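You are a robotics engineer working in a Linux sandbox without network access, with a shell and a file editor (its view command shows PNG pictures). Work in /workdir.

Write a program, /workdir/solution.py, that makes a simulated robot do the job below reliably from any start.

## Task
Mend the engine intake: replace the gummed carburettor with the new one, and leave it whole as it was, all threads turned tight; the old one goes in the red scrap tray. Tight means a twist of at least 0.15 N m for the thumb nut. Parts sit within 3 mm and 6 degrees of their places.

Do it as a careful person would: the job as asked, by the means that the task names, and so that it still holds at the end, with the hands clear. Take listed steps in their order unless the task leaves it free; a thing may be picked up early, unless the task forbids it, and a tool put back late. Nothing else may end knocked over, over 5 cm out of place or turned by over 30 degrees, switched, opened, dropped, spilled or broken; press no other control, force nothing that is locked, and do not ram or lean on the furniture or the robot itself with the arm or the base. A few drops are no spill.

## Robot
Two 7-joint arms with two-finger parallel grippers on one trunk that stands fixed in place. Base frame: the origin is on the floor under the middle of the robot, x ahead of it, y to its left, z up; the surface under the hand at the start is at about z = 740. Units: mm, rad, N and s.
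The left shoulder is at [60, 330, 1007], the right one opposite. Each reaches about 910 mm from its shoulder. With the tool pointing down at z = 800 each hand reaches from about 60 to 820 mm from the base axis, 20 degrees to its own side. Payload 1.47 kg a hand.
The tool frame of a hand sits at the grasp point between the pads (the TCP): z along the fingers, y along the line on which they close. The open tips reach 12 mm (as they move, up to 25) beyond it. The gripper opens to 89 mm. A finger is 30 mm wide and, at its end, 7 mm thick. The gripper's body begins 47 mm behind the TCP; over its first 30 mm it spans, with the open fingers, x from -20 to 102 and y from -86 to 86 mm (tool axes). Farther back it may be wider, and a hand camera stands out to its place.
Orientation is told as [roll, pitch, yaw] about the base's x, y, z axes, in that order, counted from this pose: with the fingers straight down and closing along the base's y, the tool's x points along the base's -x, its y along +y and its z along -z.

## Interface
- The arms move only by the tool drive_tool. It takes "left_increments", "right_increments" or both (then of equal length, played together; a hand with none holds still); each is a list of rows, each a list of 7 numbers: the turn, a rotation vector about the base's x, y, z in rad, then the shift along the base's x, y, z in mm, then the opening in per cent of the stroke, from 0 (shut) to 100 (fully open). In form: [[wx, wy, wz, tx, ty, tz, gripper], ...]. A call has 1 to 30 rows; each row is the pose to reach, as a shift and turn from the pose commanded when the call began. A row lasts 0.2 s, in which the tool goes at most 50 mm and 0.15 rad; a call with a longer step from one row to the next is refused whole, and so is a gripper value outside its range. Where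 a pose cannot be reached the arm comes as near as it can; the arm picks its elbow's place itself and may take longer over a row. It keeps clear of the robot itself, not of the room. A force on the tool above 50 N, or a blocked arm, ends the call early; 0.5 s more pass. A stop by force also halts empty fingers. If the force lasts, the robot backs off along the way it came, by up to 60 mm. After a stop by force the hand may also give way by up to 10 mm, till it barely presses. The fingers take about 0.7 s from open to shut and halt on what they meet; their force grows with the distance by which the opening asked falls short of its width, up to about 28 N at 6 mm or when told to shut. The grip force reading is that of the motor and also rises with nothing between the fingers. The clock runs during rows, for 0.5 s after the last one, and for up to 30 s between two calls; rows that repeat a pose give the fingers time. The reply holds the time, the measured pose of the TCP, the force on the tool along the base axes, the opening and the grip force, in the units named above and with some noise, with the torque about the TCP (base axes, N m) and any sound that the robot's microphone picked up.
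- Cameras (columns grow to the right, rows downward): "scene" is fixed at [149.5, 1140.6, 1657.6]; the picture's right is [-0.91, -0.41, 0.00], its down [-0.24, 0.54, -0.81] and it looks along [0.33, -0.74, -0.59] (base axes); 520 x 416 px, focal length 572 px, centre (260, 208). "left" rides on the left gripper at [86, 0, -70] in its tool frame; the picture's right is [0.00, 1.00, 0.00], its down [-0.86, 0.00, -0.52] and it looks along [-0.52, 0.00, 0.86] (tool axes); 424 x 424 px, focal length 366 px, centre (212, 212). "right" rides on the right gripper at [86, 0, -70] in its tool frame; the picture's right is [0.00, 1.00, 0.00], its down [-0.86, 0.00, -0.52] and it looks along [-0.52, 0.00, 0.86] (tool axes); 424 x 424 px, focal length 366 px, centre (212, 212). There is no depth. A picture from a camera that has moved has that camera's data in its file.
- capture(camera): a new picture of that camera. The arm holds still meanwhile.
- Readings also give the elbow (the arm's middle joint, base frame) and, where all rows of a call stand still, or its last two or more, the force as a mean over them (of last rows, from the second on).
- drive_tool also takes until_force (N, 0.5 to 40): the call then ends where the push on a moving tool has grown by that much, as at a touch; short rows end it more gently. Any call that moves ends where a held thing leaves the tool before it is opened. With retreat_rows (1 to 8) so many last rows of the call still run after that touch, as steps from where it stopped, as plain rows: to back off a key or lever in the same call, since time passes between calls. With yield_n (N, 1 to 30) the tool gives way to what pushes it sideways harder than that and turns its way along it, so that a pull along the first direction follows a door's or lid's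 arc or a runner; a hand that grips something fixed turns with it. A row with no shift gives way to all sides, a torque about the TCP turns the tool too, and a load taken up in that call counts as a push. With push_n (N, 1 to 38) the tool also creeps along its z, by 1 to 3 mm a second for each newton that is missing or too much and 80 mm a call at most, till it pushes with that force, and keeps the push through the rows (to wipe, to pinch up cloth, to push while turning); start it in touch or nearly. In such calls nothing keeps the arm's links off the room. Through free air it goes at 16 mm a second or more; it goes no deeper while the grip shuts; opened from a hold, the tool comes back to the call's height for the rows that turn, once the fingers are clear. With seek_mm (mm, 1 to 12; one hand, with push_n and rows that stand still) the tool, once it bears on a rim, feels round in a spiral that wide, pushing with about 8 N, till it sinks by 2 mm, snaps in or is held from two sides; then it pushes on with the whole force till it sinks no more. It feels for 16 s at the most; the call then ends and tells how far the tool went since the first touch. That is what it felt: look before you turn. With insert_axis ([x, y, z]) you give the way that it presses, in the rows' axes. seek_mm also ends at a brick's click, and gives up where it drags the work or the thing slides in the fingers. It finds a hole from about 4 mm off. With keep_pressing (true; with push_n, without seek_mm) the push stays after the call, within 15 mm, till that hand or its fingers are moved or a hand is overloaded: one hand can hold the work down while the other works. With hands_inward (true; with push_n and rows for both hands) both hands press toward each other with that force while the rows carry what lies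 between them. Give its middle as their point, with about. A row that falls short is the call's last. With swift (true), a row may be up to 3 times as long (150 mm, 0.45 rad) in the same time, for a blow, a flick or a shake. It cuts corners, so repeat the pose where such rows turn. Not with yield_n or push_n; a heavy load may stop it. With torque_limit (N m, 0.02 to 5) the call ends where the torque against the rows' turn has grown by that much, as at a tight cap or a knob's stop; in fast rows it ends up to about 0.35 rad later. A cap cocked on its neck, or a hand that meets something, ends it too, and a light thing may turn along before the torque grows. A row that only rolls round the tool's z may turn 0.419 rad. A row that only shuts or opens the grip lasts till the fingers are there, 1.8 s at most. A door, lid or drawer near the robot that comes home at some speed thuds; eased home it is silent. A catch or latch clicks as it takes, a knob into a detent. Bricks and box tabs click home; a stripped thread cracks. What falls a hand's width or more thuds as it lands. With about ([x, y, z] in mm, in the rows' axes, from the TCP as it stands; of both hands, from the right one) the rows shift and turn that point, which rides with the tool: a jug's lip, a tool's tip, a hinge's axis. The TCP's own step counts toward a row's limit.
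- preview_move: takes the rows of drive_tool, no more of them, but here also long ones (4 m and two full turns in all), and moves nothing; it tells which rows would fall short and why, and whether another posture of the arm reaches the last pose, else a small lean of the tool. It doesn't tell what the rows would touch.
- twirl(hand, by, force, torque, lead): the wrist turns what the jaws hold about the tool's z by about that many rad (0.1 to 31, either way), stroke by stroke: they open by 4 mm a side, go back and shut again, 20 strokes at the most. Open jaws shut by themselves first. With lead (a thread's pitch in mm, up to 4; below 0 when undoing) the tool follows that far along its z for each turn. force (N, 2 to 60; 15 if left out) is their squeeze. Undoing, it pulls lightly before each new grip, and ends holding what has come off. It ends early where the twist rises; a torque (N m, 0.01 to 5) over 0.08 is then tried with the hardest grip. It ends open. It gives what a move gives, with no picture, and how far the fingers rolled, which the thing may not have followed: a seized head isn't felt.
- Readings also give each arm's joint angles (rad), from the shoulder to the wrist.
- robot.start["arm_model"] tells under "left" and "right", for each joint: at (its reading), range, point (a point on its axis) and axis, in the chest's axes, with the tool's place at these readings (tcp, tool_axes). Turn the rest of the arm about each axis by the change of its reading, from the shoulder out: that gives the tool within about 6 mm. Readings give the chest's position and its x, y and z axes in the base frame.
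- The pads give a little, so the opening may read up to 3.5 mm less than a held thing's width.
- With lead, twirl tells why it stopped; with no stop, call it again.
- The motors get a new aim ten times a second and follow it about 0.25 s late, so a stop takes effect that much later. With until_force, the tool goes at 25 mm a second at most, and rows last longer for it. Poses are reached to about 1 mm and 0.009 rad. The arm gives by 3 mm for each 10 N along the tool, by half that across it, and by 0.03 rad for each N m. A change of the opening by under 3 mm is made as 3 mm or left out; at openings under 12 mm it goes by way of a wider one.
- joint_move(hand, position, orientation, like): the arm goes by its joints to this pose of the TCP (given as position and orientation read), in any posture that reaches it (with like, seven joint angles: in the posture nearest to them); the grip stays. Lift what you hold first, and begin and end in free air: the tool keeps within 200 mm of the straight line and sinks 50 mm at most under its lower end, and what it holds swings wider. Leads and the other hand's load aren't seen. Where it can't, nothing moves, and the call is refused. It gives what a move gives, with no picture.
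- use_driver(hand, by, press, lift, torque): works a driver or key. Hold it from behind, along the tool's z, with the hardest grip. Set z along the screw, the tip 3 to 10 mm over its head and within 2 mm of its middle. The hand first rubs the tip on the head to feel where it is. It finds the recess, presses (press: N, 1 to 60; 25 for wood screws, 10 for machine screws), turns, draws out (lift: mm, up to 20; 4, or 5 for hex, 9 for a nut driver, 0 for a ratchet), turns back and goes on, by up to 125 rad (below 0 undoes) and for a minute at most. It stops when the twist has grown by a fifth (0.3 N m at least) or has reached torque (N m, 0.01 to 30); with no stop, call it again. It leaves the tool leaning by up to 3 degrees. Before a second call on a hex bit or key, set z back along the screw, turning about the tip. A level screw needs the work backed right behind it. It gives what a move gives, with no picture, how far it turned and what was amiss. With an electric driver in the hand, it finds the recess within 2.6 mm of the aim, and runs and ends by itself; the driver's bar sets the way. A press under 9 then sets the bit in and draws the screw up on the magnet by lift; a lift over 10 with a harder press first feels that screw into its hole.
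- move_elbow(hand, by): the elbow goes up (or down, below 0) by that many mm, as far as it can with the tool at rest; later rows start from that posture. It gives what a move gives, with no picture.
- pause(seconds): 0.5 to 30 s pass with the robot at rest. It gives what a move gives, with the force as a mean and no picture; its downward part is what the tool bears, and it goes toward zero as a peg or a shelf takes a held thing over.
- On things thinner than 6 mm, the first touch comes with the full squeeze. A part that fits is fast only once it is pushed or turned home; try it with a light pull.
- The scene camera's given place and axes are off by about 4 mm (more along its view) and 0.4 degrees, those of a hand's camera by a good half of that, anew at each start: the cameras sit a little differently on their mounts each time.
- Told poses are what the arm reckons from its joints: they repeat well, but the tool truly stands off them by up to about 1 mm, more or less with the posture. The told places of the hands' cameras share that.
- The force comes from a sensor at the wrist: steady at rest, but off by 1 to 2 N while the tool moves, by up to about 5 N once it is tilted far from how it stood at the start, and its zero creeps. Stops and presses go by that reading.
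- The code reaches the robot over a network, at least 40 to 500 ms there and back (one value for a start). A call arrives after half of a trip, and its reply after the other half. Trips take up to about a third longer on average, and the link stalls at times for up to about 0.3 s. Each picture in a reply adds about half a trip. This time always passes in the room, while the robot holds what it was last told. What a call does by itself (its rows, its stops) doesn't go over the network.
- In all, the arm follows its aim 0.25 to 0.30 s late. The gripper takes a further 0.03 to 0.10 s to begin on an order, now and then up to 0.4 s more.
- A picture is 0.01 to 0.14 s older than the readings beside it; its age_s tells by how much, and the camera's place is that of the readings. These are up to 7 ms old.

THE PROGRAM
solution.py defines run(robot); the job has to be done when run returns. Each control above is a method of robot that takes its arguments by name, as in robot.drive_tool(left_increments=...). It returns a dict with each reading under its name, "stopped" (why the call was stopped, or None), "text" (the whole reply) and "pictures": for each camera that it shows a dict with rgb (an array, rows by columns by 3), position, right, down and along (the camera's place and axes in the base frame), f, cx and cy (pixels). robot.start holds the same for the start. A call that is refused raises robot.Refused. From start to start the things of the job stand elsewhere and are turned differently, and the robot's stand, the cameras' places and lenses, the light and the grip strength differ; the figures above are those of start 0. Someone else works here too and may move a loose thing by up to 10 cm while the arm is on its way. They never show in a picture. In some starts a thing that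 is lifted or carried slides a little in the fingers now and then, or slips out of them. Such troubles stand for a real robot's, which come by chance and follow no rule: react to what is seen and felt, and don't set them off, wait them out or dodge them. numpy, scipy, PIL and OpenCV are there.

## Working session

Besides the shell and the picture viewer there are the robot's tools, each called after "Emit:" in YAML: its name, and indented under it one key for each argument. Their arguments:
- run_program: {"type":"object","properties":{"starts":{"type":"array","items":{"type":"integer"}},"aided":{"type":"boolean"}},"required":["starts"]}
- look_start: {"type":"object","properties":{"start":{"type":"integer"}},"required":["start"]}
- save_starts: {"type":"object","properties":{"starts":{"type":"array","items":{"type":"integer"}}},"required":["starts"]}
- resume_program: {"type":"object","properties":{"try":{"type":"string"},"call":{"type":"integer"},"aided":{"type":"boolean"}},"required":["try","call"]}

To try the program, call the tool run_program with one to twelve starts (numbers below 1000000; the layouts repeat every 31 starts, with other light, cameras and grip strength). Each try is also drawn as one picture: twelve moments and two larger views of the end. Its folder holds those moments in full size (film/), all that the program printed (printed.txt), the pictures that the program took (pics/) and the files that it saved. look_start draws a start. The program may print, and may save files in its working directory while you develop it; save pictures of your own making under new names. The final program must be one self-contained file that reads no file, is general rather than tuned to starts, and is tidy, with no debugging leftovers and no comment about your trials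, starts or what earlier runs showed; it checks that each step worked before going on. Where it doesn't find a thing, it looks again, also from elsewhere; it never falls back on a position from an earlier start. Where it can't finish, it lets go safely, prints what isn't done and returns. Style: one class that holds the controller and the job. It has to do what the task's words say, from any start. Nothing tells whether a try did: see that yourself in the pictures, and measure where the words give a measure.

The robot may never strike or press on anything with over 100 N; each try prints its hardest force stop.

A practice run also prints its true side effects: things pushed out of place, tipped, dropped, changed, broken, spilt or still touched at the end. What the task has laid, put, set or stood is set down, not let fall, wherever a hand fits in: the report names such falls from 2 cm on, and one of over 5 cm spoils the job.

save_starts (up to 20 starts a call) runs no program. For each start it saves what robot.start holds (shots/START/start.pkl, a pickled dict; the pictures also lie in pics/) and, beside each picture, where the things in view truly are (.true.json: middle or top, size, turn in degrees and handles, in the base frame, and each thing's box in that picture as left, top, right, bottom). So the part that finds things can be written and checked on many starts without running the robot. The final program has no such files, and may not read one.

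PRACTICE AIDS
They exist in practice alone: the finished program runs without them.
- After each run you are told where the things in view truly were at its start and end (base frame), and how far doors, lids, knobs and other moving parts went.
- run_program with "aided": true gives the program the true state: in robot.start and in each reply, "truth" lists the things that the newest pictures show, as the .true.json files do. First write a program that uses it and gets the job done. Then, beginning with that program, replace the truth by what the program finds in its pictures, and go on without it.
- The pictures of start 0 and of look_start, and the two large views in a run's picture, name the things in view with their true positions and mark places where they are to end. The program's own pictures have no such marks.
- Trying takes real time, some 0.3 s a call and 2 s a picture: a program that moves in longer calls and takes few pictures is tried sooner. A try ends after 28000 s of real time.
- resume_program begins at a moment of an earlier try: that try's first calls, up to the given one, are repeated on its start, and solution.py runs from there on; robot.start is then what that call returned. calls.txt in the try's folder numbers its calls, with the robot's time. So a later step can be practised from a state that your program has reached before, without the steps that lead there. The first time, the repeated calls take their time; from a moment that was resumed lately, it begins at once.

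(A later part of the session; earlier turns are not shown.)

```bash
cd /workdir; cat dev/parts/d_arms.py; cat dev/hook.py; cat dev/x15.py
```

```text
# ---------------------------------------------------------------------------------------- arms

STROKE = 89.0
UPPER_ARM, FOREARM, HAND, WRIST_OFFSET = 297.7, 351.1, 247.0, 76.0
REACH = 636.0  # from the shoulder to the wrist, a little short of full stretch
ROLL = 2.8  # the usable range of the last joint, either way
INBOARD = 340.0  # up to here to either side, the elbow stays away from what stands next to the robot
PARKING = np.array([280.0, 350.0])  # where the left hand waits; the right one waits opposite
GRIPPER_CORNERS = np.array([*product((-20, 102), (-86, 86), (-47,)), (-57, -20, -80), (-57, 20, -80)])


def make_arm(start, name, side):
    shoulder = np.array(start["arm_model"][name]["point"][0]) @ np.array(start["chest axes"])
    return SimpleNamespace(name=name, side=side, shoulder=shoulder + start["chest position"],
                           opening=STROKE, load=None, held=STROKE, parked=False)


def wrist_of(arm, tool):
    """The wrist's place as seen from the shoulder, and the way in which the hand stands off it."""
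    fingers = tool[..., :3, 2]
    hub = tool[..., :3, 3] - HAND * fingers - arm.shoulder
    outward = hub * (1, 1, 0)
    spoke = unit(outward - dot(outward, fingers)[..., None] * fingers)
    return hub - WRIST_OFFSET * spoke, spoke


def roll_of(arm, tool):
    """The angle of the last joint at a pose of the tool."""
    _, spoke = wrist_of(arm, tool)
    return arm.side * np.arctan2(dot(spoke, tool[..., :3, 1]), dot(spoke, tool[..., :3, 0]))


def rolled_to(arm, tool, roll):
    """The pose turned about the fingers till the last joint is at an angle."""
    return tool @ upright(yaw=arm.side * (roll_of(arm, tool) - roll))


def pointing_down(arm, point, roll):
    return rolled_to(arm, pose(point) @ DOWN, roll)


def posture(arm, tool):
    """Rough joint angles for a pose of the tool, with the elbow straight above the arm's line."""
    wrist, _ = wrist_of(arm, tool)
    span = min(norm(wrist), REACH)
    lift = np.arccos((UPPER_ARM ** 2 + span ** 2 - FOREARM ** 2) / (2 * UPPER_ARM * span))
    bend = np.arccos((span ** 2 - UPPER_ARM ** 2 - FOREARM ** 2) / (2 * UPPER_ARM * FOREARM))
    shoulder, elbow = np.arccos(wrist[2] / norm(wrist)) - lift - 0.172, bend + 0.395
    lean = np.arcsin(tool[:2, 2] @ unit(wrist[:2]))
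    return [-arm.side * np.arctan2(wrist[1], wrist[0]), shoulder, 0.0, elbow, 0.0,
            np.pi - lean - shoulder - elbow, roll_of(arm, tool)]


def strain(arm, tool):
    """How awkward a pose of the tool is for an arm: 0 at best, infinite if it is out of the question.

    Fingers that lean across the arm's plane make the elbow swing out.
    """
    wrist, _ = wrist_of(arm, tool)
    span, lean = norm(wrist, axis=-1), tilt_of(tool @ DOWN)
    roll = abs(roll_of(arm, tool)) + 0.3 * lean
    across = abs(np.cross(unit(wrist * (1, 1, 0)), tool[..., :3, 2])[..., 2])
    cost = (0.05 * roll + 2 * np.maximum(roll - 2.3, 0) + 2 * lean * (1 + lean) + 30 * across ** 2
            + np.maximum(span - 600, 0) / 40 + np.maximum(400 - span, 0) * lean / 30
            + np.maximum(arm.side * tool[..., 1, 3] - INBOARD, 0) / 100)
    cramped = (norm(wrist[..., :2], axis=-1) < 150 + 120 * lean) | (across > 0.4)
    in_the_way = norm(tool[..., :2, 3] - PARKING * (1, -arm.side), axis=-1) < 230
    return np.where((span > REACH) | cramped | in_the_way | (roll > ROLL + 0.05), np.inf, cost)


def within_reach(arm, tool):
    """The pose itself, or the nearest one toward the shoulder that the arm reaches."""
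    for _ in range(150):
        if norm(wrist_of(arm, tool)[0]) <= REACH:
            break
        tool = upright(*3 * unit(arm.shoulder[:2] - tool[:2, 3])) @ tool
    return tool


def lean_of(tool):
    """The turn that takes fingers which point straight down to those of a pose."""
    return unit(np.cross(tool[:3, 2], (0, 0, 1))) * tilt_of(tool @ DOWN)


def leaned(tool, lean):
    return moved(tool, np.r_[lean, 0, 0, 0])


def path_between(arm, start, goal):
    """Poses along the straight line between two, turning the way that the last joint allows."""
    ends = []
    for tool, roll in ((start, arm.roll), (goal, roll_of(arm, goal))):
        roll += wrap(roll_of(arm, leaned(tool, -lean_of(tool))) - roll)
        ends.append(np.r_[tool[:3, 3], lean_of(tool), roll])
    change = ends[1] - ends[0]
    count = int(max(norm(change[:3]) / 25, norm(change[3:]) / 0.11 + norm(change[:2]) / 50)) + 2
    return [leaned(pointing_down(arm, step[:3], step[6]), step[3:6]) for step in np.linspace(*ends, count)]


def opening_for(width):
    return np.minimum(width + 20, STROKE)


def tips_at(opening):
    """How far the finger tips reach beyond the TCP."""
    return np.sqrt(55 ** 2 - (opening / 2 - 9) ** 2) - 30


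def finger_corners(opening, side):
    """The corners of one finger in the tool's frame, with a margin."""
    return [(x, side * (opening / 2 + y), z) for x in (-17, 17)
            for z, back in ((tips_at(opening) + 2, 10), (-47, 28)) for y in (-3, back)]


def underside(tool, width):
    """The height of the hand's lowest point; the gripper's body counts with a margin."""
    x, y, z = np.moveaxis(tool[..., 2, :3], -1, 0)
    fingers = z * tips_at(width) - 15 * abs(x) - (width / 2 + 8) * abs(y)
    return tool[..., 2, 3] + np.minimum(fingers, (tool[..., 2, :3] @ GRIPPER_CORNERS.T).min(-1) - 8)


def clearance(arm, tool, width, points):
    """The distance to the nearest point from the forearm and the hand as it closes on a width."""
    x, y, z = np.moveaxis(apply(inv(tool), points).astype(np.float32), -1, 0)
    y, width = abs(y), np.float32(width)[..., None]
    outside = opening_for(width) / 2 + np.where(z < -15, 20, 8)
    gaps = [np.maximum.reduce([abs(x) - 15, width / 2 - y, y - outside, z - tips_at(width), -47 - z]),
            np.maximum.reduce([x - 102, np.where(z < -77, -60, -20) - x, y - 86, z + 47, -300 - z])]
    wrist, spoke = wrist_of(arm, tool)
    outward = arm.side * unit(np.cross(spoke, tool[..., :3, 2]))  # the forearm's end bulges that way
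    links = ((wrist, 70), (wrist + 42 * outward, 54), (0.82 * wrist + 20 * outward + (0, 0, 25), 70))
    gaps += [norm(points - arm.shoulder - link[..., None, :], axis=-1) - radius for link, radius in links]
    return np.minimum.reduce(gaps).min(-1, initial=200)


# --------------------------------------------------------------------------------------- parts

# Heights over the top of the air cleaner.
PASSAGE, NUT_TOP, STUD_TOP, CARBURETTOR_TOP, TABLE_TOP = 130.0, 18.0, 7.5, -44.0, -170.0
THREAD = 6.0  # how far a nut rides up its stud before it is free
PITCH = 1.0
TIGHT = 0.25  # N m
NUT_GRIP = upright(z=11) @ DOWN

ENGINE_BLOCKS = np.array([(46, 32, 62), (70, 13, 30)])  # head and clamps: half length, half width, height
ENGINE_POINTS = np.array([*product(np.linspace(-46, 46, 7), (-32, 32), (-108, -135)),
                          *product((-46, 46), (-16, 0, 16), (-108, -135)),
                          *product((-30, -15, 0, 15, 30), (-55, 55), (-122,)),
                          *product((0,), (-70, 70), (-128,)),
                          *product(np.linspace(-85, 85, 9), np.linspace(-60, 60, 7), (-168,)),
                          *product(STUDS, (0,), np.linspace(-94, STUD_TOP, 8))])


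def grips_round(frame, width, depth, effort=0.0, leans=np.arange(36) * np.pi / 18, slide=0.0):
    """Ways to grip across the y axis of a frame, with the tips so deep beyond its origin.

    Each has the tool's pose in the part's frame, the width between the pads and how much less it
    is liked than the best.
    """
    tips = pose((slide, 0, depth - tips_at(width)))
    return [(frame @ pose(turn=(0, lean, 0)) @ upright(yaw=yaw) @ DOWN @ tips, width, effort)
            for lean in leans for yaw in (0, np.pi)]


def nut_grips():
    """Across the head; and, to turn the nut over, with the corners or the very tips of the fingers."""
    ways = [*product(np.arange(6) * np.pi / 6, (7.4,), (0,), (0,)),
            *product((0,), (7.4,), (0.5,), (-6, 6)), *product((0,), (2.5,), (1.5,), (-3, 0, 3))]
    return [grip for yaw, depth, effort, slide in ways
            for grip in grips_round(upright(z=-6.5, yaw=yaw), 24.7, depth, effort, slide=slide)]


def carburettor_grips():
    """By the ears of the top flange or of both, by the flanges' faces, and over the bowl."""
    far_out = np.radians([-50, -45, -40, -30, 30, 40, 45, 50])
    return [*grips_round(upright(z=-3, yaw=np.pi / 2), 72, 6, leans=np.arange(-3, 4) * np.pi / 18),
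            *grips_round(upright(z=-25, yaw=np.pi / 2), 72, 20, 0.7),
            *grips_round(upright(z=-10, yaw=np.pi / 2), 72, 14, 2.0),
            *grips_round(upright(z=-40, yaw=np.pi / 2), 72, 14, 2.0),
            *grips_round(pose((0, 0, -25), (np.pi / 2, 0, 0)), 50, 8, 1.0),
            *grips_round(upright(0, -9, -25), 68, 14, 4.0),
            *(grip for skew in (-0.5, -0.33, 0.33, 0.5)
              for grip in grips_round(upright(0, -9, -25, skew), 70, 10, 4 + 6 * abs(skew), far_out))]


def side_grips(width, depth):
    return grips_round(np.eye(4), width, depth, leans=(0,))


def grip_table(grips):
    return np.array(grips, [("pose", float, (4, 4)), ("width", float), ("effort", float)])


def make_part(name, forms, grips, squeeze=0.0):
    """A loose thing that looks like one of some shapes. The fingers are told to shut to squeeze."""
    return SimpleNamespace(name=name, forms=forms, form=forms[0], grips=grip_table(grips),
                           squeeze=squeeze, pose=None, seat=None, lost=True, mounted=False, checked=[])


def heights_of(form, place):
    """The heights of a shape's lowest and highest points."""
    heights = apply(place, form.corners)[:, 2]
    return heights.min(), heights.max()


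def alike(found, known, period):
    """Of the poses that look the same as the one found, the one turned most like a known pose."""
    if known is None or found[:3, 2] @ known[:3, 2] < 0.9:
        return found
    turn = yaw_of(inv(found) @ known)
    return found @ upright(yaw=round(turn / period) * period if period else turn)



# ---------------- dev hook
import time as _time, traceback as _tb, pickle as _pk
_log=open('log.txt','w'); _state={'t':0,'n':0,'depth':0,'cap':0}
def _p(*a):
    print('%6.1f #%d'%(_state['t'],_state['n']),' '*_state['depth']+' '.join(str(x) for x in a),file=_log,flush=True)
def _f(T,tool=False):
    if T is None: return 'None'
    if tool: T=T@DOWN
    return '(%.1f %.1f %.1f y%.1f t%.1f)'%(*T[:3,3],np.degrees(yaw_of(T)),np.degrees(tilt_of(T)))
def _a(x):
    if isinstance(x,np.ndarray) and x.shape==(4,4): return _f(x)
    if isinstance(x,np.void): return 'grip%s w%.0f e%.1f'%(_f(x['pose'],True),x['width'],x['effort'])
    if isinstance(x,SimpleNamespace): return getattr(x,'name','view')
    if isinstance(x,(list,tuple)): return '['+','.join(_a(y) for y in x[:3])+']' if len(x)<4 else '[%d]'%len(x)
    if isinstance(x,float): return '%.2f'%x
    return getattr(x,'__name__',str(x))
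class _Proxy:
    def __init__(s,r): s._r=r; s.start=r.start; s.Refused=r.Refused
    def __getattr__(s,name):
        def f(**kw):
            _state['n']+=1
            d=getattr(s._r,name)(**kw)
            if name=='capture':
                _state['cap']+=1; _p('capture',kw['camera'],_state['cap'])
                for t in d.get('truth',[]):
                    key=(t['name'],str(t.get('centre',t.get('top'))),t['yaw'],t.get('tilt'))
                    if key not in _seen: _seen.add(key); _p('   TRUE',*key)
                return d
            _state['t']=d['time_s']
            h=kw.get('hand') or ('left' if 'left_increments' in kw else 'right' if 'right_increments' in kw else _state.get('h','left')); _state['h']=h
            opt={k:v for k,v in kw.items() if not k.endswith('increments') and k not in('hand','position','orientation','like','seconds')}
            extra=[l for l in d['text'].split('\n') if l and not l.startswith(('left_','right_','time_s','chest','left joints','right joints','stops so far'))]
            _p('.',name[:5],h[0],len(kw.get(h+'_increments',[])),opt or '',d[h+'_position'],d[h+'_orientation'],'F',d[h+'_force'],'T',d[h+'_wrist_torque'][2],'w',d[h+'_grip_width'],'q',d[h+'_joint angles'][2],d[h+'_joint angles'][6],extra or '')
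            return d
        return f
_seen=set()
def _trace(name,fn):
    def f(self,*a,**k):
        if name!='candidates': _p('>',name,*[_a(x) for x in a])
        _state['depth']+=1; t0=_time.process_time()
        try: r=fn(self,*a,**k)
        except (RuntimeError,LookupError) as e: _p('!!',name,e); raise
        finally: _state['depth']-=1
        if name=='sight': _p('<',name,r,_f(a[0].pose),'mounted' if a[0].mounted else '')
        elif name=='candidates': _p('~ cand',a[0].name,*['%s%.2f/%d'%(_f(c[0]),c[1],[f is c[2] for f in a[0].forms].index(True)) for c in r[:4]],'%.1fs'%(_time.process_time()-t0))
        elif name=='check_grip': _p('<',name,'grip',_f(a[0].grip,True),'part',_f(a[0].tool@inv(a[0].grip)))
        elif name=='plan': _p('<',name,_a(r),'%.1fs'%(_time.process_time()-t0))
        elif r is not None: _p('<',name,_a(r))
        return r
    return f
for _n,_fn in list(vars(IntakeRepair).items()):
    if callable(_fn) and _n not in('__init__','note','call','drive','move','turn','set_fingers','rest','passage','look','obstacles','on_engine','free_spots','swing','park','attempt','run','map_table','stroke','floor_at','follow','costs','cleared','looks_at','wide_views','in_tray','reach','go_to','locate','check_way','plausible'):
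        setattr(IntakeRepair,_n,_trace(_n,_fn))
def _wrapv(name):
    fn=globals()[name]
    def f(*a,**k):
        t0=_time.process_time(); r=fn(*a,**k); b=best_of(r) if isinstance(r,list) else r
        if name=='find_held' or a[1] is INTAKE: _p(' ~',name,_f(b[0]),'%.2f'%b[1],'%.1fs'%(_time.process_time()-t0))
        return r
    globals()[name]=f
for _n in ('find_held','find_resting'): _wrapv(_n)
_FORMS={k:v for k,v in list(globals().items()) if isinstance(v,SimpleNamespace)}
_FORMS.update({'STACKS%d'%i:f for i,f in enumerate(STACKS)})
class _P(_pk.Pickler):
    def persistent_id(s,o):
        return next((k for k,v in _FORMS.items() if v is o),None) if isinstance(o,SimpleNamespace) else None
class _U(_pk.Unpickler):
    def persistent_load(s,k): return _FORMS[k]
def _dump(job):
    with open('state_%d.pkl'%_state['n'],'wb') as f: _P(f).dump({k:v for k,v in vars(job).items() if k not in('robot','first_views')})
def _load(robot,path):
    j=IntakeRepair.__new__(IntakeRepair); vars(j).update(_U(open(path,'rb')).load()); j.robot=_Proxy(robot); j.first_views=[]
    _state['n']=int(path.split('_')[-1][:-4]); return j
def _dumping(name):
    fn=getattr(IntakeRepair,name)
    def f(self,*a): _dump(self); return fn(self,*a)
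    setattr(IntakeRepair,name,f)
for _n in ('attempt','recover'): _dumping(_n)
def run(robot):
    job=IntakeRepair(_Proxy(robot))
    try: job.run()
    except Exception: _tb.print_exc(file=_log); print(_tb.format_exc()[-600:])
    print('t=%.0f'%_state['t'],'engine',_f(job.engine))
import signal as _sig
def _alarm(*a): raise SystemError('dev watchdog: too much CPU')
try: _sig.signal(_sig.SIGPROF,_alarm); _sig.setitimer(_sig.ITIMER_PROF,1200)
except Exception as _e: _p('no timer',_e)
def _tip(j,nut,tilt):
    turn=pose(turn=(0,tilt,0)); rest=raised(turn,-apply(turn,NUT.corners)[:,2].min())
    def plan(part,goals):
        ob=j.obstacles(but=part); first=j.costs(part.pose,part.grips,ob)
        stops=[upright(400,100,j.table,y)@rest for y in np.arange(48)*np.pi/24]
        tot=first+np.array([j.costs(s,part.grips,ob) for s in stops])
        p,a,g=np.unravel_index(tot.argmin(),tot.shape); _p('tip cost',tot.min()); assert tot.min()<np.inf
        return j.arms[a],part.grips[g],stops[p]
    j.plan=plan
    try: j.set_down(*j.take(nut))
    finally: del j.plan
def run(robot):
    j=_load(robot,'/workdir/runs/025_start20/state_437.pkl')
    j.note(robot.start)
    for a in j.arms: a.aim=a.tool; a.opening=a.width; a.parked=False
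    for p in j.parts: p.checked=[]
    for p in j.nuts: p.grips=grip_table(nut_grips())
    j.nuts[0].pose=None; nut=j.nuts[1]
    try:
        for t in (0.7,np.pi/2,2.7): _tip(j,nut,t)
        _p('FLIPPED'); _dump(j)
        j.attempt(j.start_nut,nut); j.let_go(j.main)
    except Exception: _tb.print_exc(file=_log); print(_tb.format_exc()[-600:])
```

```bash
cd /workdir; sed -n 1,430p dev/parts/e_job.py
```

```text
# ----------------------------------------------------------------------------------------- job

LIKELY, STRIKING = 0.33, 0.62  # the scores that are worth a first close look, and a second one
SURE = 0.45  # the score that counts as a sighting
REGRIP = 4.0  # the cost of setting a part down and taking it anew
SURVEY = np.array([(420, 110), (420, 340), (720, 400), (720, 130),
                   (720, -130), (720, -400), (420, -340), (420, -110)])
CELL = 10.0
CELLS = np.stack(np.mgrid[NEAR:FAR:CELL, -WIDE:WIDE + 1:CELL], -1)


class IntakeRepair:
    """Drives the robot and does the job.

    A step that goes wrong raises RuntimeError and is tried again; a thing that is nowhere to be
    found raises LookupError, which ends the job.
    """

    def __init__(self, robot):
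        self.robot = robot
        self.arms = [make_arm(robot.start, "left", 1), make_arm(robot.start, "right", -1)]
        self.note(robot.start)
        self.first_views = [make_view(robot.start["pictures"][name]) for name in ("scene", "left", "right")]
        for arm, view in zip(self.arms, self.first_views[1:]):
            arm.aim, arm.mount = arm.tool, inv(arm.tool) @ view.pose
        self.main = self.arms[0]  # the arm that works on the engine
        self.engine = None  # the pose of the air cleaner when it is fitted
        self.table = 740.0
        self.bare = np.zeros(CELLS.shape[:2], bool)  # where the table was seen to be free
        for view in self.first_views:
            self.map_table(view)
        self.surveyed = False
        self.arrived, self.blocked, self.bumps = True, False, 0

        self.nuts = [make_part(f"{which} thumb nut", [NUT], nut_grips()) for which in ("first", "second")]
        self.old = make_part("gummed carburettor", [OLD_CARBURETTOR], carburettor_grips())
        self.new = make_part("new carburettor", [NEW_CARBURETTOR], carburettor_grips())
        self.tray = make_part("scrap tray", [TRAY], [])
        self.cleaner = make_part("air cleaner", [CLEANER], side_grips(59.5, 47.5))
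        # The pieces of the air cleaner are handled singly only if it comes apart.
        self.cover = make_part("air cleaner cover", [shape([COVER], np.pi)], side_grips(59.5, 30))
        self.base = make_part("filter base", STACKS, side_grips(59.5, 47.5))
        self.filters = [make_part("paper element", [shape([ELEMENT], np.pi)], side_grips(42.2, 22)),
                        make_part("foam ring", [shape([FOAM], np.pi)], side_grips(50.5, 26), 48)]
        self.parts = [*self.nuts, self.old, self.new, self.tray,
                      self.cleaner, self.cover, self.base, *self.filters]

    # ---------------------------------------------------------------------------------- moving

    def note(self, reply):
        for arm in self.arms:
            turn = Rotation.from_euler("xyz", reply[arm.name + "_orientation"]).as_rotvec()
            arm.tool = pose(reply[arm.name + "_position"], turn) @ DOWN
            arm.force = reply[arm.name + "_force"][2]
            arm.twist = reply[arm.name + "_wrist_torque"][2]
            arm.width = reply[arm.name + "_grip_width"]
            arm.roll = reply[arm.name + "_joint angles"][6]

    def call(self, arm, aim, control, **arguments):
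        """Run one control that takes an arm to an aim. Returns whether it was stopped early."""
        try:
            reply = getattr(self.robot, control)(**arguments)
        except self.robot.Refused as refusal:
            raise RuntimeError(f"the robot refused a move ({refusal})") from refusal
        self.note(reply)
        self.blocked = "blocked" in str(reply["stopped"])
        self.arrived = not reply["stopped"] and agree(arm.tool, aim, 8, 0.1)
        arm.aim = aim if self.arrived and "push_n" not in arguments else arm.tool
        if arm.load and arm.width < arm.held - 8:
            part, arm.load = arm.load, None
            part.pose, part.lost, part.mounted = arm.tool @ inv(arm.grip), True, False
            raise RuntimeError(f"the {part.name} slipped out of the fingers")
        return bool(reply["stopped"])

    def drive(self, arm, steps, **options):
        """Play rows, each a turn and a shift from the arm's aim."""
        rows = [[*map(float, step), float(arm.opening) / STROKE * 100] for step in steps]
        options[arm.name + "_increments"] = rows
        return self.call(arm, moved(arm.aim, rows[-1][:6]), "drive_tool", **options)

    def follow(self, arm, poses, **options):
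        """Pass through poses, one a row. Returns whether the arm was stopped."""
        for first in range(0, len(poses), 20):
            stopped = self.drive(arm, [way_between(arm.aim, each) for each in poses[first:][:20]], **options)
            if not self.arrived:
                return stopped
        return False

    def move(self, arm, goal, step=25.0, **options):
        """Go straight to a pose, by so many mm a row. Returns whether the arm was stopped."""
        return self.follow(arm, steps_between(arm.aim, goal, step, 0.14), **options)

    def check_way(self, stopped):
        """Count a stop where the way should have been free."""
        if stopped:
            self.bumps += 1
            raise RuntimeError("the arm was stopped on its way")

    def reach(self, arm, goal, **options):
        """Go straight to a pose where nothing should be met."""
        self.move(arm, goal, **options)
        if not self.arrived:
            self.check_way(self.blocked)
            raise RuntimeError("the hand didn't get where it was sent")

    def settle(self, arm, goal):
        """Take out what is left sideways between the measured pose and the goal."""
        for _ in range(4):
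            if apart(arm.tool, goal) > 0.5:
                self.move(arm, upright(*0.6 * (goal - arm.tool)[:2, 3]) @ arm.aim)

    def feel_down(self, arm, goal, force):
        """Go down till a touch that is expected at the goal. Returns the height left over it."""
        if not self.move(arm, raised(goal, 6), until_force=force + 3):
            self.move(arm, raised(goal, -10), step=1.2, until_force=force)
        return arm.tool[2, 3] - goal[2, 3]

    def carry(self, arm, goal):
        """Take the load to a pose or over it, as low as what stands on the way allows."""
        obstacles = self.obstacles(but=arm.load)
        path = path_between(arm, arm.aim, self.cleared(arm, goal, obstacles))
        first, last = path[0][2, 3], path[-1][2, 3]
        heights = [self.cleared(arm, raised(tool, min(first, last) - tool[2, 3]), obstacles)[2, 3]
                   for tool in path]
        heights[0], heights[-1] = max(heights[0], first), last
        heights = np.minimum(np.maximum.accumulate(heights), np.maximum.accumulate(heights[::-1])[::-1])
        path = [within_reach(arm, raised(tool, height - tool[2, 3]))
                for tool, height in zip(path, maximum_filter1d(heights, 3))]
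        self.check_way(self.follow(arm, [step for ends in zip([arm.aim, *path], path)
                                         for step in steps_between(*ends, 30, 0.115)]))
        if not self.arrived:
            self.reach(arm, self.passage(arm, arm.tool @ upright(yaw=0.1 * arm.side * arm.roll)))
            self.swing(arm, self.passage(arm, path[-1]))
            self.reach(arm, path[-1])

    def turn(self, arm, angle, rise=0.0, axis=None, step=0.41, **options):
        """Turn the tool about an upright axis, its own unless another is given."""
        lever = np.zeros(3) if axis is None else arm.aim[:3, 3] - axis
        shares = np.linspace(0, 1, int(abs(angle) / step) + 2)[1:]
        return self.drive(arm, [(0, 0, share * angle,
                                 *apply(upright(z=share * rise, yaw=share * angle), lever) - lever)
                                for share in shares], **options)

    def set_fingers(self, arm, opening):
        arm.opening = opening
        self.drive(arm, [np.zeros(6)])

    def rest(self, arm):
        self.call(arm, arm.aim, "pause", seconds=0.5)

    def passage(self, arm, tool):
        """The pose over a given one from which the hand clears all on the table."""
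        height = self.table - TABLE_TOP + PASSAGE
        return within_reach(arm, raised(tool, max(height - tool[2, 3], 0)))

    def swing(self, arm, goal):
        """Rise to the height of passage and go over to a pose up there."""
        if arm.aim[2, 3] < self.passage(arm, arm.aim)[2, 3] - 5:
            self.check_way(self.move(arm, self.passage(arm, arm.aim), step=35))
        angles = Rotation.from_matrix((goal @ DOWN)[:3, :3]).as_euler("xyz")
        self.check_way(self.call(arm, goal, "joint_move", hand=arm.name, position=goal[:3, 3].tolist(),
                                 orientation=angles.tolist(), like=list(map(float, posture(arm, goal)))))

    def park(self, arm):
        if not arm.parked:
            self.swing(arm, upright(*PARKING * (1, arm.side), self.table + 400, 1.5 * arm.side) @ DOWN)
            arm.parked = True

    def go_to(self, arm, tool, opening):
        """Bring an empty hand to a pose from above, with the other arm out of the way."""
        for other in self.arms:
            if other is not arm:
                self.park(other)
        arm.parked = False
        self.swing(arm, self.passage(arm, tool))
        arm.opening = opening
        self.reach(arm, within_reach(arm, tool))

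    # ---------------------------------------------------------------------------------- seeing

    def look(self, arm):
        self.rest(arm)
        view = make_view(self.robot.capture(camera=arm.name)["pictures"][arm.name])
        view.pose = arm.tool @ arm.mount
        if not arm.load:
            for side in (-1, 1):
                blank_out(view, apply(inv(arm.mount), finger_corners(arm.width, side)))
        self.map_table(view)
        return view

    def look_at_scene(self):
        for arm in self.arms:
            self.park(arm)
        view = make_view(self.robot.capture(camera="scene")["pictures"]["scene"])
        self.map_table(view)
        return view

    def looks_at(self, point, height):
        """Pictures of a point by the nearer hand from about so high over it, the best side first."""
        arm = min(self.arms, key=lambda each: norm(point - each.shoulder))
        obstacles, options = self.obstacles(), []
        for roll in (-2.5, -0.85, 0.85, 2.5):
            tool = pointing_down(arm, point + (0, 0, height), roll) @ pose((0.6 * height - 44, 0, 0))
            tool = within_reach(arm, self.cleared(arm, tool, obstacles, 35))
            x, y, depth = apply(inv(tool @ arm.mount), point)
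            options.append((np.hypot(x, y) / depth + depth / 500 + 0.05 * strain(arm, tool), tool))
        for cost, tool in sorted(options, key=lambda option: option[0]):
            if cost < np.inf:
                self.go_to(arm, tool, STROKE)
                yield self.look(arm)

    def wide_views(self, last=None):
        """Pictures, one after another, of the table round a place and then of all of it."""
        if last is not None:
            yield from islice(self.looks_at(np.r_[last[:2, 3], self.table], 300), 1)
        yield self.look_at_scene()
        for point in SURVEY if last is None else sorted(SURVEY, key=lambda each: norm(each - last[:2, 3])):
            yield from islice(self.looks_at(np.r_[point, self.table], 300), 1)
        if last is not None:
            yield from islice(self.looks_at(np.r_[self.engine[:2, 3], self.table], 300), 4)

    def survey(self):
        """Look over all of the table for free room, unless that has been done."""
        if not self.surveyed:
            self.surveyed = True
            for _ in self.wide_views():
                pass

    def map_table(self, view):
        cells = apply(inv(view.pose), np.dstack([CELLS, np.full(CELLS.shape[:2], self.table)]))
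        self.bare |= read_layers(view, view.colours, TEAL, pixels(view, cells), 0) > 0

    def doubt_table(self, point):
        self.bare &= norm(CELLS - point, axis=2) > 80

    def on_engine(self, place):
        return apart(place, self.engine) < 65 and place[2, 3] > self.table + 100

    def floor_at(self, part, place):
        """The height of what a part rests on at a place."""
        x, y, _ = (inv(self.engine) @ place)[:3, 3]
        if self.on_engine(place):
            on_stud = part.form is NUT and np.hypot(abs(x) - STUDS[1], y) < 6
            return heights_of(part.form, part.seat)[0] + THREAD * on_stud
        if part is not self.tray and self.in_tray(place):
            return self.table + 4
        return self.table + 6 * (abs(x) < 85 and abs(y) < 60)

    def in_tray(self, place):
        return not self.tray.lost and (abs((inv(self.tray.pose) @ place)[:2, 3]) < (72, 57)).all()

    def plausible(self, view, point):
        """Whether a thing seen at a point neither hovers beside the intake nor is hidden by the engine."""
        line = point + np.arange(0, 150, 4)[:, None] * unit(view.pose[:3, 3] - point)
        line = abs(apply(inv(self.engine @ upright(z=TABLE_TOP)), line))
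        x, y, height = line[0]
        hovers = height > 70 and np.hypot(max(x - STUDS[1], 0), y) > 28
        return not hovers and not (line[:, None] < ENGINE_BLOCKS).all(2).any()

    def candidates(self, part, view, near, radius):
        """What may be a part round a place in a picture: (pose, score, shape), the best first."""
        floor = self.floor_at(part, near)
        twins = [other.pose[:2, 3] for other in self.parts
                 if other is not part and not other.lost and np.allclose(other.form.box, part.form.box)]
        found = []
        for form in part.forms:
            rests = [raised(rest, floor) for rest in form.rests[:1 if part.pose is None else None]]
            sightings = find_resting(view, form, rests, near[:2, 3], radius, twins, alone=form is NUT)
            if form is NUT:  # among other dark things only its round faces give a nut away
                faces = [rest for rest in rests if abs(rest[2, 2]) > 0.99]
                sightings += find_resting(view, form, faces, near[:2, 3], radius, twins)
            found += [(place, score, form) for place, score in sightings
                      if self.plausible(view, apply(place, form.box.mean(0)))]
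        side_up = np.zeros(3) if part.lost else part.pose[2, :3]
        return sorted(found, key=lambda each: -each[1] * (1.1 if each[0][2, :3] @ side_up > 0.9 else 1))

    def sight(self, part, view, near, radius):
        """Note a part's pose if a close picture shows it round a place. Returns whether it does."""
        place, score, form = [*self.candidates(part, view, near, radius), (near, 0.0, part.form)][0]
        leaning, better = refine(view, form, place, (0.15, 0.15, 0.15, 5, 5, 5), 4)
        if better > 1.2 * max(score, SURE) and form is not NUT:
            place, score = leaning, better
        else:
            place = raised(place, self.floor_at(part, place) - heights_of(form, place)[0])
        part.lost = score < SURE
        if not part.lost:
            part.form, part.pose = form, alike(place, part.pose, form.period)
            part.mounted = (part.seat is not None
                            and agree(alike(place, part.seat, form.period), part.seat, 5, 0.15))
        return not part.lost

    def look_for(self, part, near, radius=45, sides=1):
        """Take a close look round a place, from up to so many sides, for a part."""
        views = self.looks_at(apply(near, part.form.box.mean(0)), 110 + part.form.box[1, 0])
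        return any(self.sight(part, view, near, radius) for view in islice(views, sides))

    def spot(self, part, views):
        """Take a close look at what may be a part in some wide pictures. Returns whether it is."""
        found, checked = [], part.checked
        limit = len(checked) + len(views) + 1
        for view in views:
            eye, along = view.pose[:3, 3], view.pose[:3, 2]
            distance = (self.table - eye[2]) / along[2]
            found += self.candidates(part, view, pose(eye + along * distance), min(0.8 * distance, 750))
        for place, score, _ in sorted(found, key=lambda each: -each[1]):
            needed = STRIKING if any(apart(place, each) < 30 for each in checked) else LIKELY
            if score > needed and len(checked) < limit:
                checked.append(place)
                if self.look_for(part, place, sides=1 if score < SURE else 2):
                    return True
        return False

    def search(self, part):
        """Look for a part where it was last, then everywhere. Returns whether it was found."""
        last = part.pose
        if last is not None and part.seat is not None and apart(last, self.engine) < 90:
            if self.look_for(part, raised(self.engine, part.seat[2, 3] - self.engine[2, 3]), 60, 2):
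                return True
        views = self.wide_views(self.engine if last is None else last)
        return any(self.spot(part, [view]) for view in views)

    def locate(self, part):
        """Find a part that is lost. A second search goes back to the places already checked."""
        if part.lost and not self.search(part):
            part.checked = []
            if not self.search(part):
                raise LookupError(f"the {part.name} is nowhere to be seen")

    def review(self, part):
        """Make sure that a part still is where it was, or find it anew."""
        if not part.lost:
            part.checked = []
            self.look_for(part, part.pose)
        self.locate(part)

    def check_grip(self, arm):
        """Measure how the held part now lies between the fingers."""
        view = self.look(arm)
        found, score = find_held(view, arm.load.form, arm.tool, arm.tool @ inv(arm.grip))
        if score < LIKELY:
            raise RuntimeError(f"the {arm.load.name} doesn't show between the fingers")
        arm.grip = inv(found) @ arm.tool

    # -------------------------------------------------------------------------------- planning

    def obstacles(self, but=None):
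        """Points on all known things, and high up over the parts of the table that were never seen."""
        things = [part for part in self.parts if not part.lost]
        hidden = CELLS[::2, ::2][cv2.erode(1 - self.bare.astype(np.uint8), np.ones((9, 9)))[::2, ::2] > 0]
        for part in things:
            hidden = hidden[norm(hidden - part.pose[:2, 3], axis=1) > 45 + 1.5 * part.form.box[1, 0]]
        points = [apply(part.pose, part.form.edges[::2, 0]) for part in things if part is not but]
        if self.engine is not None:
            hidden = hidden[norm(hidden - self.engine[:2, 3], axis=1) > 160]
            points.append(apply(self.engine, ENGINE_POINTS))
        layers = self.table + np.resize((265, 60, 265, 160), len(hidden))
        return np.vstack([*points, np.c_[hidden, layers]])

    def cleared(self, arm, tool, obstacles, margin=12):
        """A pose, raised till the hand and its load are clear of the table and of all on it."""
        obstacles = obstacles[norm(obstacles[:, :2] - tool[:2, 3], axis=1) < 420]
        for _ in range(60):
            room = min(clearance(arm, tool, arm.held, obstacles), underside(tool, arm.held) - self.table)
            if arm.load:
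                form, place = arm.load.form, tool @ inv(arm.grip)
                points = apply(inv(place), obstacles)
                room = min(room, heights_of(form, place)[0] - self.table,
                           np.maximum(form.box[0] - points, points - form.box[1]).max(1).min(initial=200))
            if room >= margin:
                break
            tool = raised(tool, 6)
        return tool

    def costs(self, place, grips, obstacles):
        """How awkward it is for each arm to hold a part at a place with each grip, if it can at all."""
        fitted, tools = self.on_engine(place), place @ grips["pose"]
        gap = underside(tools, grips["width"]) - self.table
        steep = (tilt_of(tools @ DOWN) < (0.15 if fitted else 1.25)) & (abs(tools[:, 2, 1]) < 0.25)
        obstacles = obstacles[norm(obstacles[:, :2] - place[:2, 3], axis=1) < 420]
        costs = np.full((len(self.arms), len(grips)), np.inf)
        for arm, row in zip(self.arms, costs):
            if arm is self.main or not fitted:
                cost = np.maximum(strain(arm, tools), strain(arm, raised(tools, 50))) + grips["effort"]
                wrist = wrist_of(arm, tools)[0][:, 2] + arm.shoulder[2] - self.table
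                able = steep & (gap > -4) & (wrist > 120) & (cost < np.inf)
                room = clearance(arm, tools[able], grips["width"][able], obstacles)
                cost = cost[able] + np.maximum(-gap[able], 0) + np.maximum(15 - room, 0) / 5
                row[able] = np.where(room > -3, cost, np.inf)
        return costs

    def free_spots(self, part):
        """For one spot of bare table after another, the poses in which a part can rest there.

        Roomy spots near the engine come first.
        """
        bare = cv2.morphologyEx(self.bare.astype(np.uint8), cv2.MORPH_CLOSE, np.ones((5, 5)))
        room = cv2.distanceTransform(np.pad(bare, 1), cv2.DIST_L2, 5)[1:-1, 1:-1] * CELL
        room = np.minimum(room, norm(CELLS - self.engine[:2, 3], axis=2) - 70)
        for other in self.parts:
            if other is not part and not other.lost:
                room = np.minimum(room, norm(CELLS - other.pose[:2, 3], axis=2) - other.form.box[1, 0] + 15)
        span = norm(CELLS - self.main.shoulder[:2], axis=2)
        merit = np.minimum(room, 125) - 0.15 * norm(CELLS - self.engine[:2, 3], axis=2)
        awkward = (span < 330) | (span > 620) | (abs(CELLS[..., 1]) > INBOARD)
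        merit[awkward | (room < part.form.box[1, 0] + 45)] = -np.inf
        while merit.max() > -np.inf:
            cell = CELLS[np.unravel_index(merit.argmax(), merit.shape)]
            merit[norm(CELLS - cell, axis=2) < 50] = -np.inf
            headings = [np.arctan2(*(cell - arm.shoulder[:2])[::-1]) for arm in self.arms]
            yield [upright(*cell, self.table, heading + yaw) @ rest
                   for rest, heading, yaw in product(part.form.rests, headings, np.arange(8) * np.pi / 4)]

    def plan(self, part, goals):
        """The arm, the grip and the next place for a part on its way to one of its goals.

        Without goals any free spot will do. Where no hand gets there in one go, or the part lies
        on its side, the next place is a free spot at which it is taken anew.
        """
        obstacles = self.obstacles(but=part)
        first, *last = (self.costs(place, part.grips, obstacles) for place in [part.pose, *goals])
        options = []
        if goals and tilt_of(part.pose) < 0.2 and (first + last).min() < np.inf:
            options.append((first + last, goals))
        elif first.min() < np.inf:
            for stops in self.free_spots(part):
                between = np.array([self.costs(stop, part.grips, obstacles) for stop in stops])
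                onward = (between + np.min(last, 0)).min((1, 2)) if goals else np.zeros(len(stops))
                onward[tilt_of(np.array(stops)) > 0.2] = np.inf
                for _ in range(4):
                    by_grip = (between + onward[:, None, None]).min(0)
```

```bash
cd /workdir; sed -n 430,860p dev/parts/e_job.py
```

```text
                    by_grip = (between + onward[:, None, None]).min(0)
                    onward = np.minimum(onward, (between + by_grip).min((1, 2)) + REGRIP)
                total = first + between + onward[:, None, None] + 0.4 * len(options)
                if total.min() < np.inf:
                    options.append((total, stops))
                if len(options) == 4:
                    break
        if not options:
            part.lost = True
            self.survey()
            raise RuntimeError(f"no hand can take the {part.name} where it has to go")
        total, places = min(options, key=lambda option: option[0].min())
        place, arm, grip = np.unravel_index(total.argmin(), total.shape)
        return self.arms[arm], part.grips[grip], places[place]

    # -------------------------------------------------------------------------------- handling

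    def take(self, part, goals=()):
        """Pick a part up, following it if it has been moved. Returns the arm and where to go."""
        part.checked = []
        for _ in range(6):
            self.locate(part)
            arm, grip, goal = self.plan(part, goals)
            planned, tool = part.pose, part.pose @ grip["pose"]
            hover = max(heights_of(part.form, planned)[1] + 25 - underside(tool, grip["width"]), 45)
            arm.held = grip["width"]
            try:
                self.go_to(arm, raised(tool, hover), opening_for(arm.held))
                if self.sight(part, self.look(arm), planned, 25) and agree(part.pose, planned, 12, 0.2):
                    self.grasp(arm, part, part.pose @ grip["pose"])
                    return arm, goal
            except RuntimeError:
                self.distrust(part, grip)
                raise
            if part.lost:
                self.distrust(part, grip)
        raise RuntimeError(f"the {part.name} is never where it was seen")

    def distrust(self, part, grip):
        """Make a grip that failed, and those like it, less attractive."""
        part.grips["effort"] += [agree(each, grip["pose"], 15, 0.3) for each in part.grips["pose"]]

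    def grasp(self, arm, part, tool):
        tool = raised(tool, max(self.table - 1.5 - underside(tool, arm.held), 0))
        self.reach(arm, raised(tool, arm.aim[2, 3] - tool[2, 3]))
        self.reach(arm, tool, until_force=5)
        self.set_fingers(arm, part.squeeze)
        self.rest(arm)
        if not -7 < arm.width - arm.held < 3:
            raise RuntimeError(f"the fingers missed the {part.name}")
        arm.load, arm.grip, part.checked = part, inv(part.pose) @ arm.tool, []
        self.lift(arm)

    def lift(self, arm):
        """Draw the held part straight up, off the studs if it is on them."""
        part = arm.load
        place = arm.tool @ inv(arm.grip)
        goal = within_reach(arm, raised(arm.aim, 25))
        if self.on_engine(place):
            goal = raised(arm.aim, self.engine[2, 3] + STUD_TOP + 15 - heights_of(part.form, place)[0])
        if self.move(arm, goal, until_force=12):
            part.mounted = self.on_engine(place)
            raise RuntimeError(f"the {part.name} is stuck")
        part.mounted = False

    def let_go(self, arm):
        """Open the fingers and draw them up and away from what they held."""
        if arm.load:
            arm.load.pose, arm.load = arm.tool @ inv(arm.grip), None
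        self.set_fingers(arm, opening_for(arm.held))
        rise = min((self.passage(arm, arm.aim) - arm.aim)[2, 3], 70)
        self.move(arm, within_reach(arm, raised(arm.aim, rise)))

    def set_down(self, arm, place):
        part = arm.load
        self.carry(arm, raised(place @ arm.grip, 20))
        if self.feel_down(arm, place @ arm.grip, 3) > 22:
            self.doubt_table(place[:2, 3])
            raise RuntimeError(f"something is in the way of the {part.name}")
        self.let_go(arm)
        if not self.sight(part, self.look(arm), part.pose, 25) and not self.look_for(part, part.pose):
            raise RuntimeError(f"the {part.name} isn't where it was put")

    def put_aside(self, arm):
        """Set the held part down on a free spot, upright if that can be done."""
        part, grips = arm.load, grip_table([(arm.grip, arm.held, 0)])
        obstacles = self.obstacles(but=part)
        for stops in self.free_spots(part):
            costs = [self.costs(stop, grips, obstacles)[self.arms.index(arm), 0] + REGRIP * tilt_of(stop)
                     + 0.2 * abs(roll_of(arm, stop @ arm.grip) - arm.roll) for stop in stops]
            if min(costs) < np.inf:
                return self.set_down(arm, stops[np.argmin(costs)])
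        raise RuntimeError(f"there is no room for the {part.name}")

    def fetch(self, part, goals):
        """Get a part into a hand that can take it to one of its goals. Returns arm and goal."""
        for _ in range(7):
            arm, goal = self.take(part, goals)
            if any(goal is each for each in goals):
                return arm, goal
            self.set_down(arm, goal)
        raise RuntimeError(f"the {part.name} can't be brought where it has to go")

    def hold_over(self, arm, place, gap):
        """Bring the held part to so many mm over a place, as it is seen to lie in the hand."""
        self.carry(arm, raised(place @ arm.grip, gap + 12))
        self.check_grip(arm)
        self.reach(arm, raised(place @ arm.grip, gap), until_force=5)
        self.settle(arm, place @ arm.grip)

    def mount(self, part):
        """Slide a part down the studs onto its seat."""
        self.locate(part)
        if part.mounted:
            return
        arm, seat = self.fetch(part, [part.seat])
        self.hold_over(arm, seat, self.engine[2, 3] + STUD_TOP + 4 - heights_of(part.form, seat)[0])
        stopped = self.move(arm, raised(arm.aim, -12), step=1.2, until_force=4)
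        for _ in range(4):
            if stopped:
                self.drive(arm, [np.zeros(6)] * 2, push_n=8, seek_mm=5)
            left = self.feel_down(arm, raised(arm.aim, (seat @ arm.grip - arm.aim)[2, 3]), 4)
            stopped = left > 6
            if not stopped:
                break
        else:
            raise RuntimeError(f"the {part.name} doesn't go onto the studs")
        if left < -4.5 and part.form is CLEANER:
            for point in np.linspace(part.pose[:2, 3], seat[:2, 3], 8):
                self.doubt_table(point)
            arm.load = self.split_cleaner()
            raise RuntimeError("the filter base has dropped out of the air cleaner")
        self.let_go(arm)
        if not (self.sight(part, self.look(arm), seat, 5) and part.mounted):
            raise RuntimeError(f"the {part.name} doesn't show on its seat")

    def split_cleaner(self):
        """Note that what was taken for the whole air cleaner is only its cover, and return that."""
        if self.cleaner is not self.cover:
            self.cover.pose, self.cover.lost = self.cleaner.pose, self.cleaner.lost
            self.cleaner.pose, self.cleaner.lost = None, True
            self.cleaner = self.cover
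        return self.cover

    def recover(self):
        """After a mishap: put down what is held, get the hands clear and find what was lost."""
        for arm in self.arms:
            if arm.load and not arm.load.mounted:
                self.put_aside(arm)
            elif not arm.parked:
                self.let_go(arm)
        for part in self.parts:
            if part.lost and part.pose is not None:
                self.locate(part)
                if part.form is CLEANER and self.spot(self.base, [next(self.wide_views(part.pose))]):
                    self.split_cleaner()

    # ----------------------------------------------------------------------------- the threads

    def reach_nut(self, nut, way):
        """Bring the open fingers round a nut on its stud, wound back for a stroke (way 1 undoes)."""
        arm = self.main
        tool = rolled_to(arm, nut.pose @ NUT_GRIP, -way * arm.side * ROLL)
        arm.held = nut.grips["width"][0]
        self.go_to(arm, raised(tool, 35), opening_for(arm.held))
        self.reach(arm, tool, until_force=5)

    def regrip(self, arm, nut, way):
        """Grip a nut on its stud afresh, wound back for a stroke. Returns the idle force and twist."""
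        arm.load = None
        self.set_fingers(arm, 33)
        self.move(arm, upright(*nut.pose[:3, 3], yaw_of(arm.aim @ DOWN)) @ NUT_GRIP)
        self.turn(arm, -way * ROLL - arm.side * (arm.roll + wrap(roll_of(arm, arm.aim) - arm.roll)))
        idle = arm.force, arm.twist
        self.set_fingers(arm, 0)
        if abs(arm.width - arm.held) > 3:
            raise RuntimeError(f"the fingers missed the {nut.name}")
        arm.load, arm.grip = nut, inv(nut.pose) @ arm.tool
        return idle

    def stroke(self, arm, nut, angle, **options):
        """Turn the gripped nut and follow its thread. Returns whether the twist stopped it."""
        before = arm.roll
        stopped = self.turn(arm, angle, angle * PITCH / (2 * np.pi), **options)
        turned = arm.side * (arm.roll - before) if stopped else angle
        nut.pose = raised(nut.pose, turned * PITCH / (2 * np.pi))
        return stopped

    def threaded(self, arm, idle_force):
        """Try the gripped nut with a light pull. One that is free stays lifted."""
        self.drive(arm, [(0, 0, 0, 0, 0, 3.5)] * 3)
        if arm.force > idle_force - 2.5:
            return False
        self.move(arm, raised(arm.aim, -3.5))
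        return True

    def remove_nut(self, nut):
        arm = self.main
        if nut.mounted:
            nut.pose = upright(*nut.seat[:2, 3], nut.pose[2, 3])
            self.reach_nut(nut, 1)
            for _ in range(12):
                idle_force, _ = self.regrip(arm, nut, 1)
                self.stroke(arm, nut, 2 * ROLL)
                if not self.threaded(arm, idle_force):
                    break
            else:
                raise RuntimeError(f"the {nut.name} doesn't come off")
            self.lift(arm)
            self.put_aside(arm)
        elif not nut.lost and self.on_engine(nut.pose):
            self.set_down(*self.take(nut))

    def start_nut(self, nut):
        """Set a nut on its stud and turn it till it has caught the thread."""
        on_tip = raised(nut.seat, THREAD)
        arm, _ = self.fetch(nut, [on_tip])
        wound = pointing_down(arm, on_tip[:3, 3], arm.side * ROLL)
        goal = on_tip @ upright(yaw=yaw_of(wound @ DOWN) - yaw_of(on_tip @ arm.grip @ DOWN))
        self.hold_over(arm, goal, 7)
        for _ in range(3):
            self.rest(arm)
            idle_force = arm.force
            if abs(self.feel_down(arm, goal @ arm.grip, 2)) > 4:
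                raise RuntimeError(f"the {nut.name} missed its stud")
            nut.pose = goal
            self.move(arm, raised(arm.aim, -1.5))
            for _ in range(2):
                self.stroke(arm, nut, -ROLL, axis=goal[:3, 3], step=0.145)
            if self.threaded(arm, idle_force):
                nut.mounted = True
                return
            self.move(arm, raised(arm.aim, 6))
            for _ in range(2):
                self.turn(arm, ROLL, axis=goal[:3, 3], step=0.145)
        raise RuntimeError(f"the {nut.name} doesn't catch its thread")

    def screw_on(self, nut):
        arm = self.main
        if nut.mounted:
            nut.pose = upright(*nut.seat[:2, 3], nut.pose[2, 3])
            self.reach_nut(nut, -1)
        else:
            self.start_nut(nut)
        for _ in range(12):
            self.regrip(arm, nut, -1)
            if self.stroke(arm, nut, -2 * ROLL, torque_limit=0.1):
                break
        for _ in range(5):
            _, idle_twist = self.regrip(arm, nut, -1)
            self.stroke(arm, nut, -2.9, step=0.1, torque_limit=TIGHT)
            self.stroke(arm, nut, -0.09, step=0.03)
            if arm.twist - idle_twist > 0.85 * TIGHT:
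                break
        else:
            raise RuntimeError(f"the {nut.name} doesn't get tight")
        self.let_go(arm)
        if nut.pose[2, 3] > nut.seat[2, 3] + 3:
            self.remove_nut(nut)
            raise RuntimeError(f"the {nut.name} jammed before it was home")

    # ------------------------------------------------------------------------------- the steps

    def find_engine(self):
        for view in chain(self.first_views, self.wide_views()):
            rests = [upright(z=self.table - TABLE_TOP)]
            rough, score = best_of(find_resting(view, INTAKE, rests, (600, 0), 650))
            if score > LIKELY and self.measure_engine(rough):
                return
        raise LookupError("the engine is nowhere to be seen")

    def measure_engine(self, rough):
        """Measure the intake from three sides; this also tells how the hand's camera really sits."""
        arm = self.main = min(self.arms, key=lambda each: norm(rough[:3, 3] - each.shoulder))
        self.go_to(arm, pointing_down(arm, rough[:3, 3] + (0, 0, PASSAGE), -np.pi / 2), STROKE)
        rests = [upright(z=rough[2, 3])]
        rough, score = best_of(find_resting(self.look(arm), INTAKE, rests, rough[:2, 3], 80, play=5))
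        if score < SURE:
            return False
        views = []
        for roll in (-np.pi / 2, 0, np.pi / 2):
            self.go_to(arm, pointing_down(arm, rough[:3, 3] + (0, 0, 90), roll), STROKE)
            views.append(self.look(arm))
        rough[2, 3] = self.touch_nut(arm, rough) - NUT_TOP

        def model(values):
            engine, correction = rough @ upright(*values[:2], 0, values[2]), pose(values[3:6], values[6:])
            return [inv(view.pose @ correction) @ engine for view in views]

        values, score = fit(INTAKE, views, model, (5, 5, 0.05, 2, 2, 2, 0.004, 0.004, 0.004), 6)
        if score < SURE:
            return False
        arm.mount = arm.mount @ pose(values[3:6], values[6:])
        self.note_engine(rough @ upright(*values[:2], 0, values[2]))
        return True

    def touch_nut(self, arm, engine):
        """The height of a nut's top, felt with the tips of the shut fingers."""
        tool = pointing_down(arm, apply(engine, (STUDS[0], 0, NUT_TOP + tips_at(0))), np.pi / 2)
        self.set_fingers(arm, 0)
        self.reach(arm, raised(tool, 25))
        if not self.move(arm, raised(tool, -20), step=1.2, until_force=3):
            raise RuntimeError("the fingers didn't feel the intake")
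        height = arm.tool[2, 3] - tips_at(0)
        self.move(arm, raised(arm.aim, 30))
        return height

    def note_engine(self, engine):
        self.engine, self.table = engine, engine[2, 3] + TABLE_TOP
        for nut, x in zip(self.nuts, STUDS):
            nut.seat = engine @ upright(x, 0, NUT_TOP)
        for part in (self.cleaner, self.cover, self.base, *self.filters):
            part.seat = engine
        self.old.seat = raised(engine, CARBURETTOR_TOP)
        for part in (*self.nuts, self.cleaner):
            part.pose, part.lost, part.mounted = part.seat, False, True

    def find_loose_things(self):
        for part in (self.new, self.tray):
            if part.lost and not self.spot(part, self.first_views):
                self.locate(part)

    def remove_nuts(self):
        for nut in self.nuts:
            self.remove_nut(nut)

    def remove_cleaner(self):
        """Take the air cleaner off and note which way round the carburettor sits under it."""
        old = self.old
        for part in (self.cleaner, self.base):
            if part.mounted:
                self.set_down(*self.take(part))
        for view in self.looks_at(old.seat[:3, 3], 130):
            if self.base.lost and self.sight(self.base, view, self.engine, 5):
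                self.split_cleaner()
                raise RuntimeError("the filter base has stayed on the engine")
            if self.sight(old, view, old.seat, 5):
                old.pose = old.seat = self.new.seat = alike(old.seat, old.pose, np.pi)
                old.mounted = True
                return
        raise RuntimeError("the gummed carburettor doesn't show on the engine")

    def scrap_old(self):
        old = self.old
        for _ in range(4):
            self.review(self.tray)
            if not old.mounted:
                self.review(old)
                if self.in_tray(old.pose @ pose(old.form.box.mean(0))):
                    return
            places = [self.tray.pose @ upright(x, 0, 19, yaw) @ upright(y=9)
                      for x in (0, -20, 20) for yaw in np.arange(8) * np.pi / 4]
            self.set_down(*self.fetch(old, places))
        raise RuntimeError("the gummed carburettor doesn't get into the tray")

    def fit_new(self):
        self.mount(self.new)

    def fit_cleaner(self):
        if self.cleaner is self.cover:
            self.mount(self.base)
            for piece in self.filters[STACKS.index(self.base.form):]:
                if not piece.lost or self.search(piece):
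                    self.mount(piece)
                else:
                    print(f"The {piece.name} is missing, unless it is stuck in the cover.")
        self.mount(self.cleaner)

    def inspect(self):
        self.scrap_old()
        for view in self.looks_at(self.engine[:3, 3], 130):
            found, score = refine(view, INTAKE, self.engine, (0.1, 0.1, 0.1, 5, 5, 5), 4)
            if score > SURE and agree(found, self.engine, 3, 0.1):
                return
        raise LookupError("the intake doesn't look whole")

    def withdraw(self):
        """Put down what is still held, if need be right where it is, and take the hands away."""
        for arm in self.arms:
            with suppress(RuntimeError):
                if arm.load and not arm.load.mounted:
                    self.put_aside(arm)
            with suppress(RuntimeError):
                if arm.load and not arm.load.mounted:
                    height = heights_of(arm.load.form, arm.tool @ inv(arm.grip))[0] - self.table
                    self.feel_down(arm, raised(arm.aim, -height), 3)
            with suppress(RuntimeError):
                if not arm.parked:
                    self.let_go(arm)
                    self.park(arm)

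    def attempt(self, step, *arguments):
        """Do a step, recovering from mishaps. Returns whether it was done."""
        for mishaps in range(10):
            if self.bumps > 2:
                break
            try:
                if mishaps:
                    self.recover()
                step(*arguments)
                return True
            except RuntimeError as mishap:
                print(f"Trouble: {mishap}.")
            except LookupError as loss:
                print(f"Giving up: {loss}.")
                break
        return False

    def run(self):
        steps = [("finding the engine", self.find_engine),
                 ("finding the new carburettor and the tray", self.find_loose_things),
                 ("taking the thumb nuts off", self.remove_nuts),
                 ("taking the air cleaner off", self.remove_cleaner),
                 ("scrapping the gummed carburettor", self.scrap_old),
                 ("fitting the new carburettor", self.fit_new),
                 ("fitting the air cleaner", self.fit_cleaner),
                 *((f"tightening the {nut.name}", self.screw_on, nut) for nut in self.nuts),
                 ("the last look", self.inspect)]
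        while steps and self.attempt(*steps[0][1:]):
            steps.pop(0)
        self.withdraw()
        print(f"Not done: {', '.join(step[0] for step in steps)}." if steps else "The intake is mended.")


def run(robot):
    IntakeRepair(robot).run()
```

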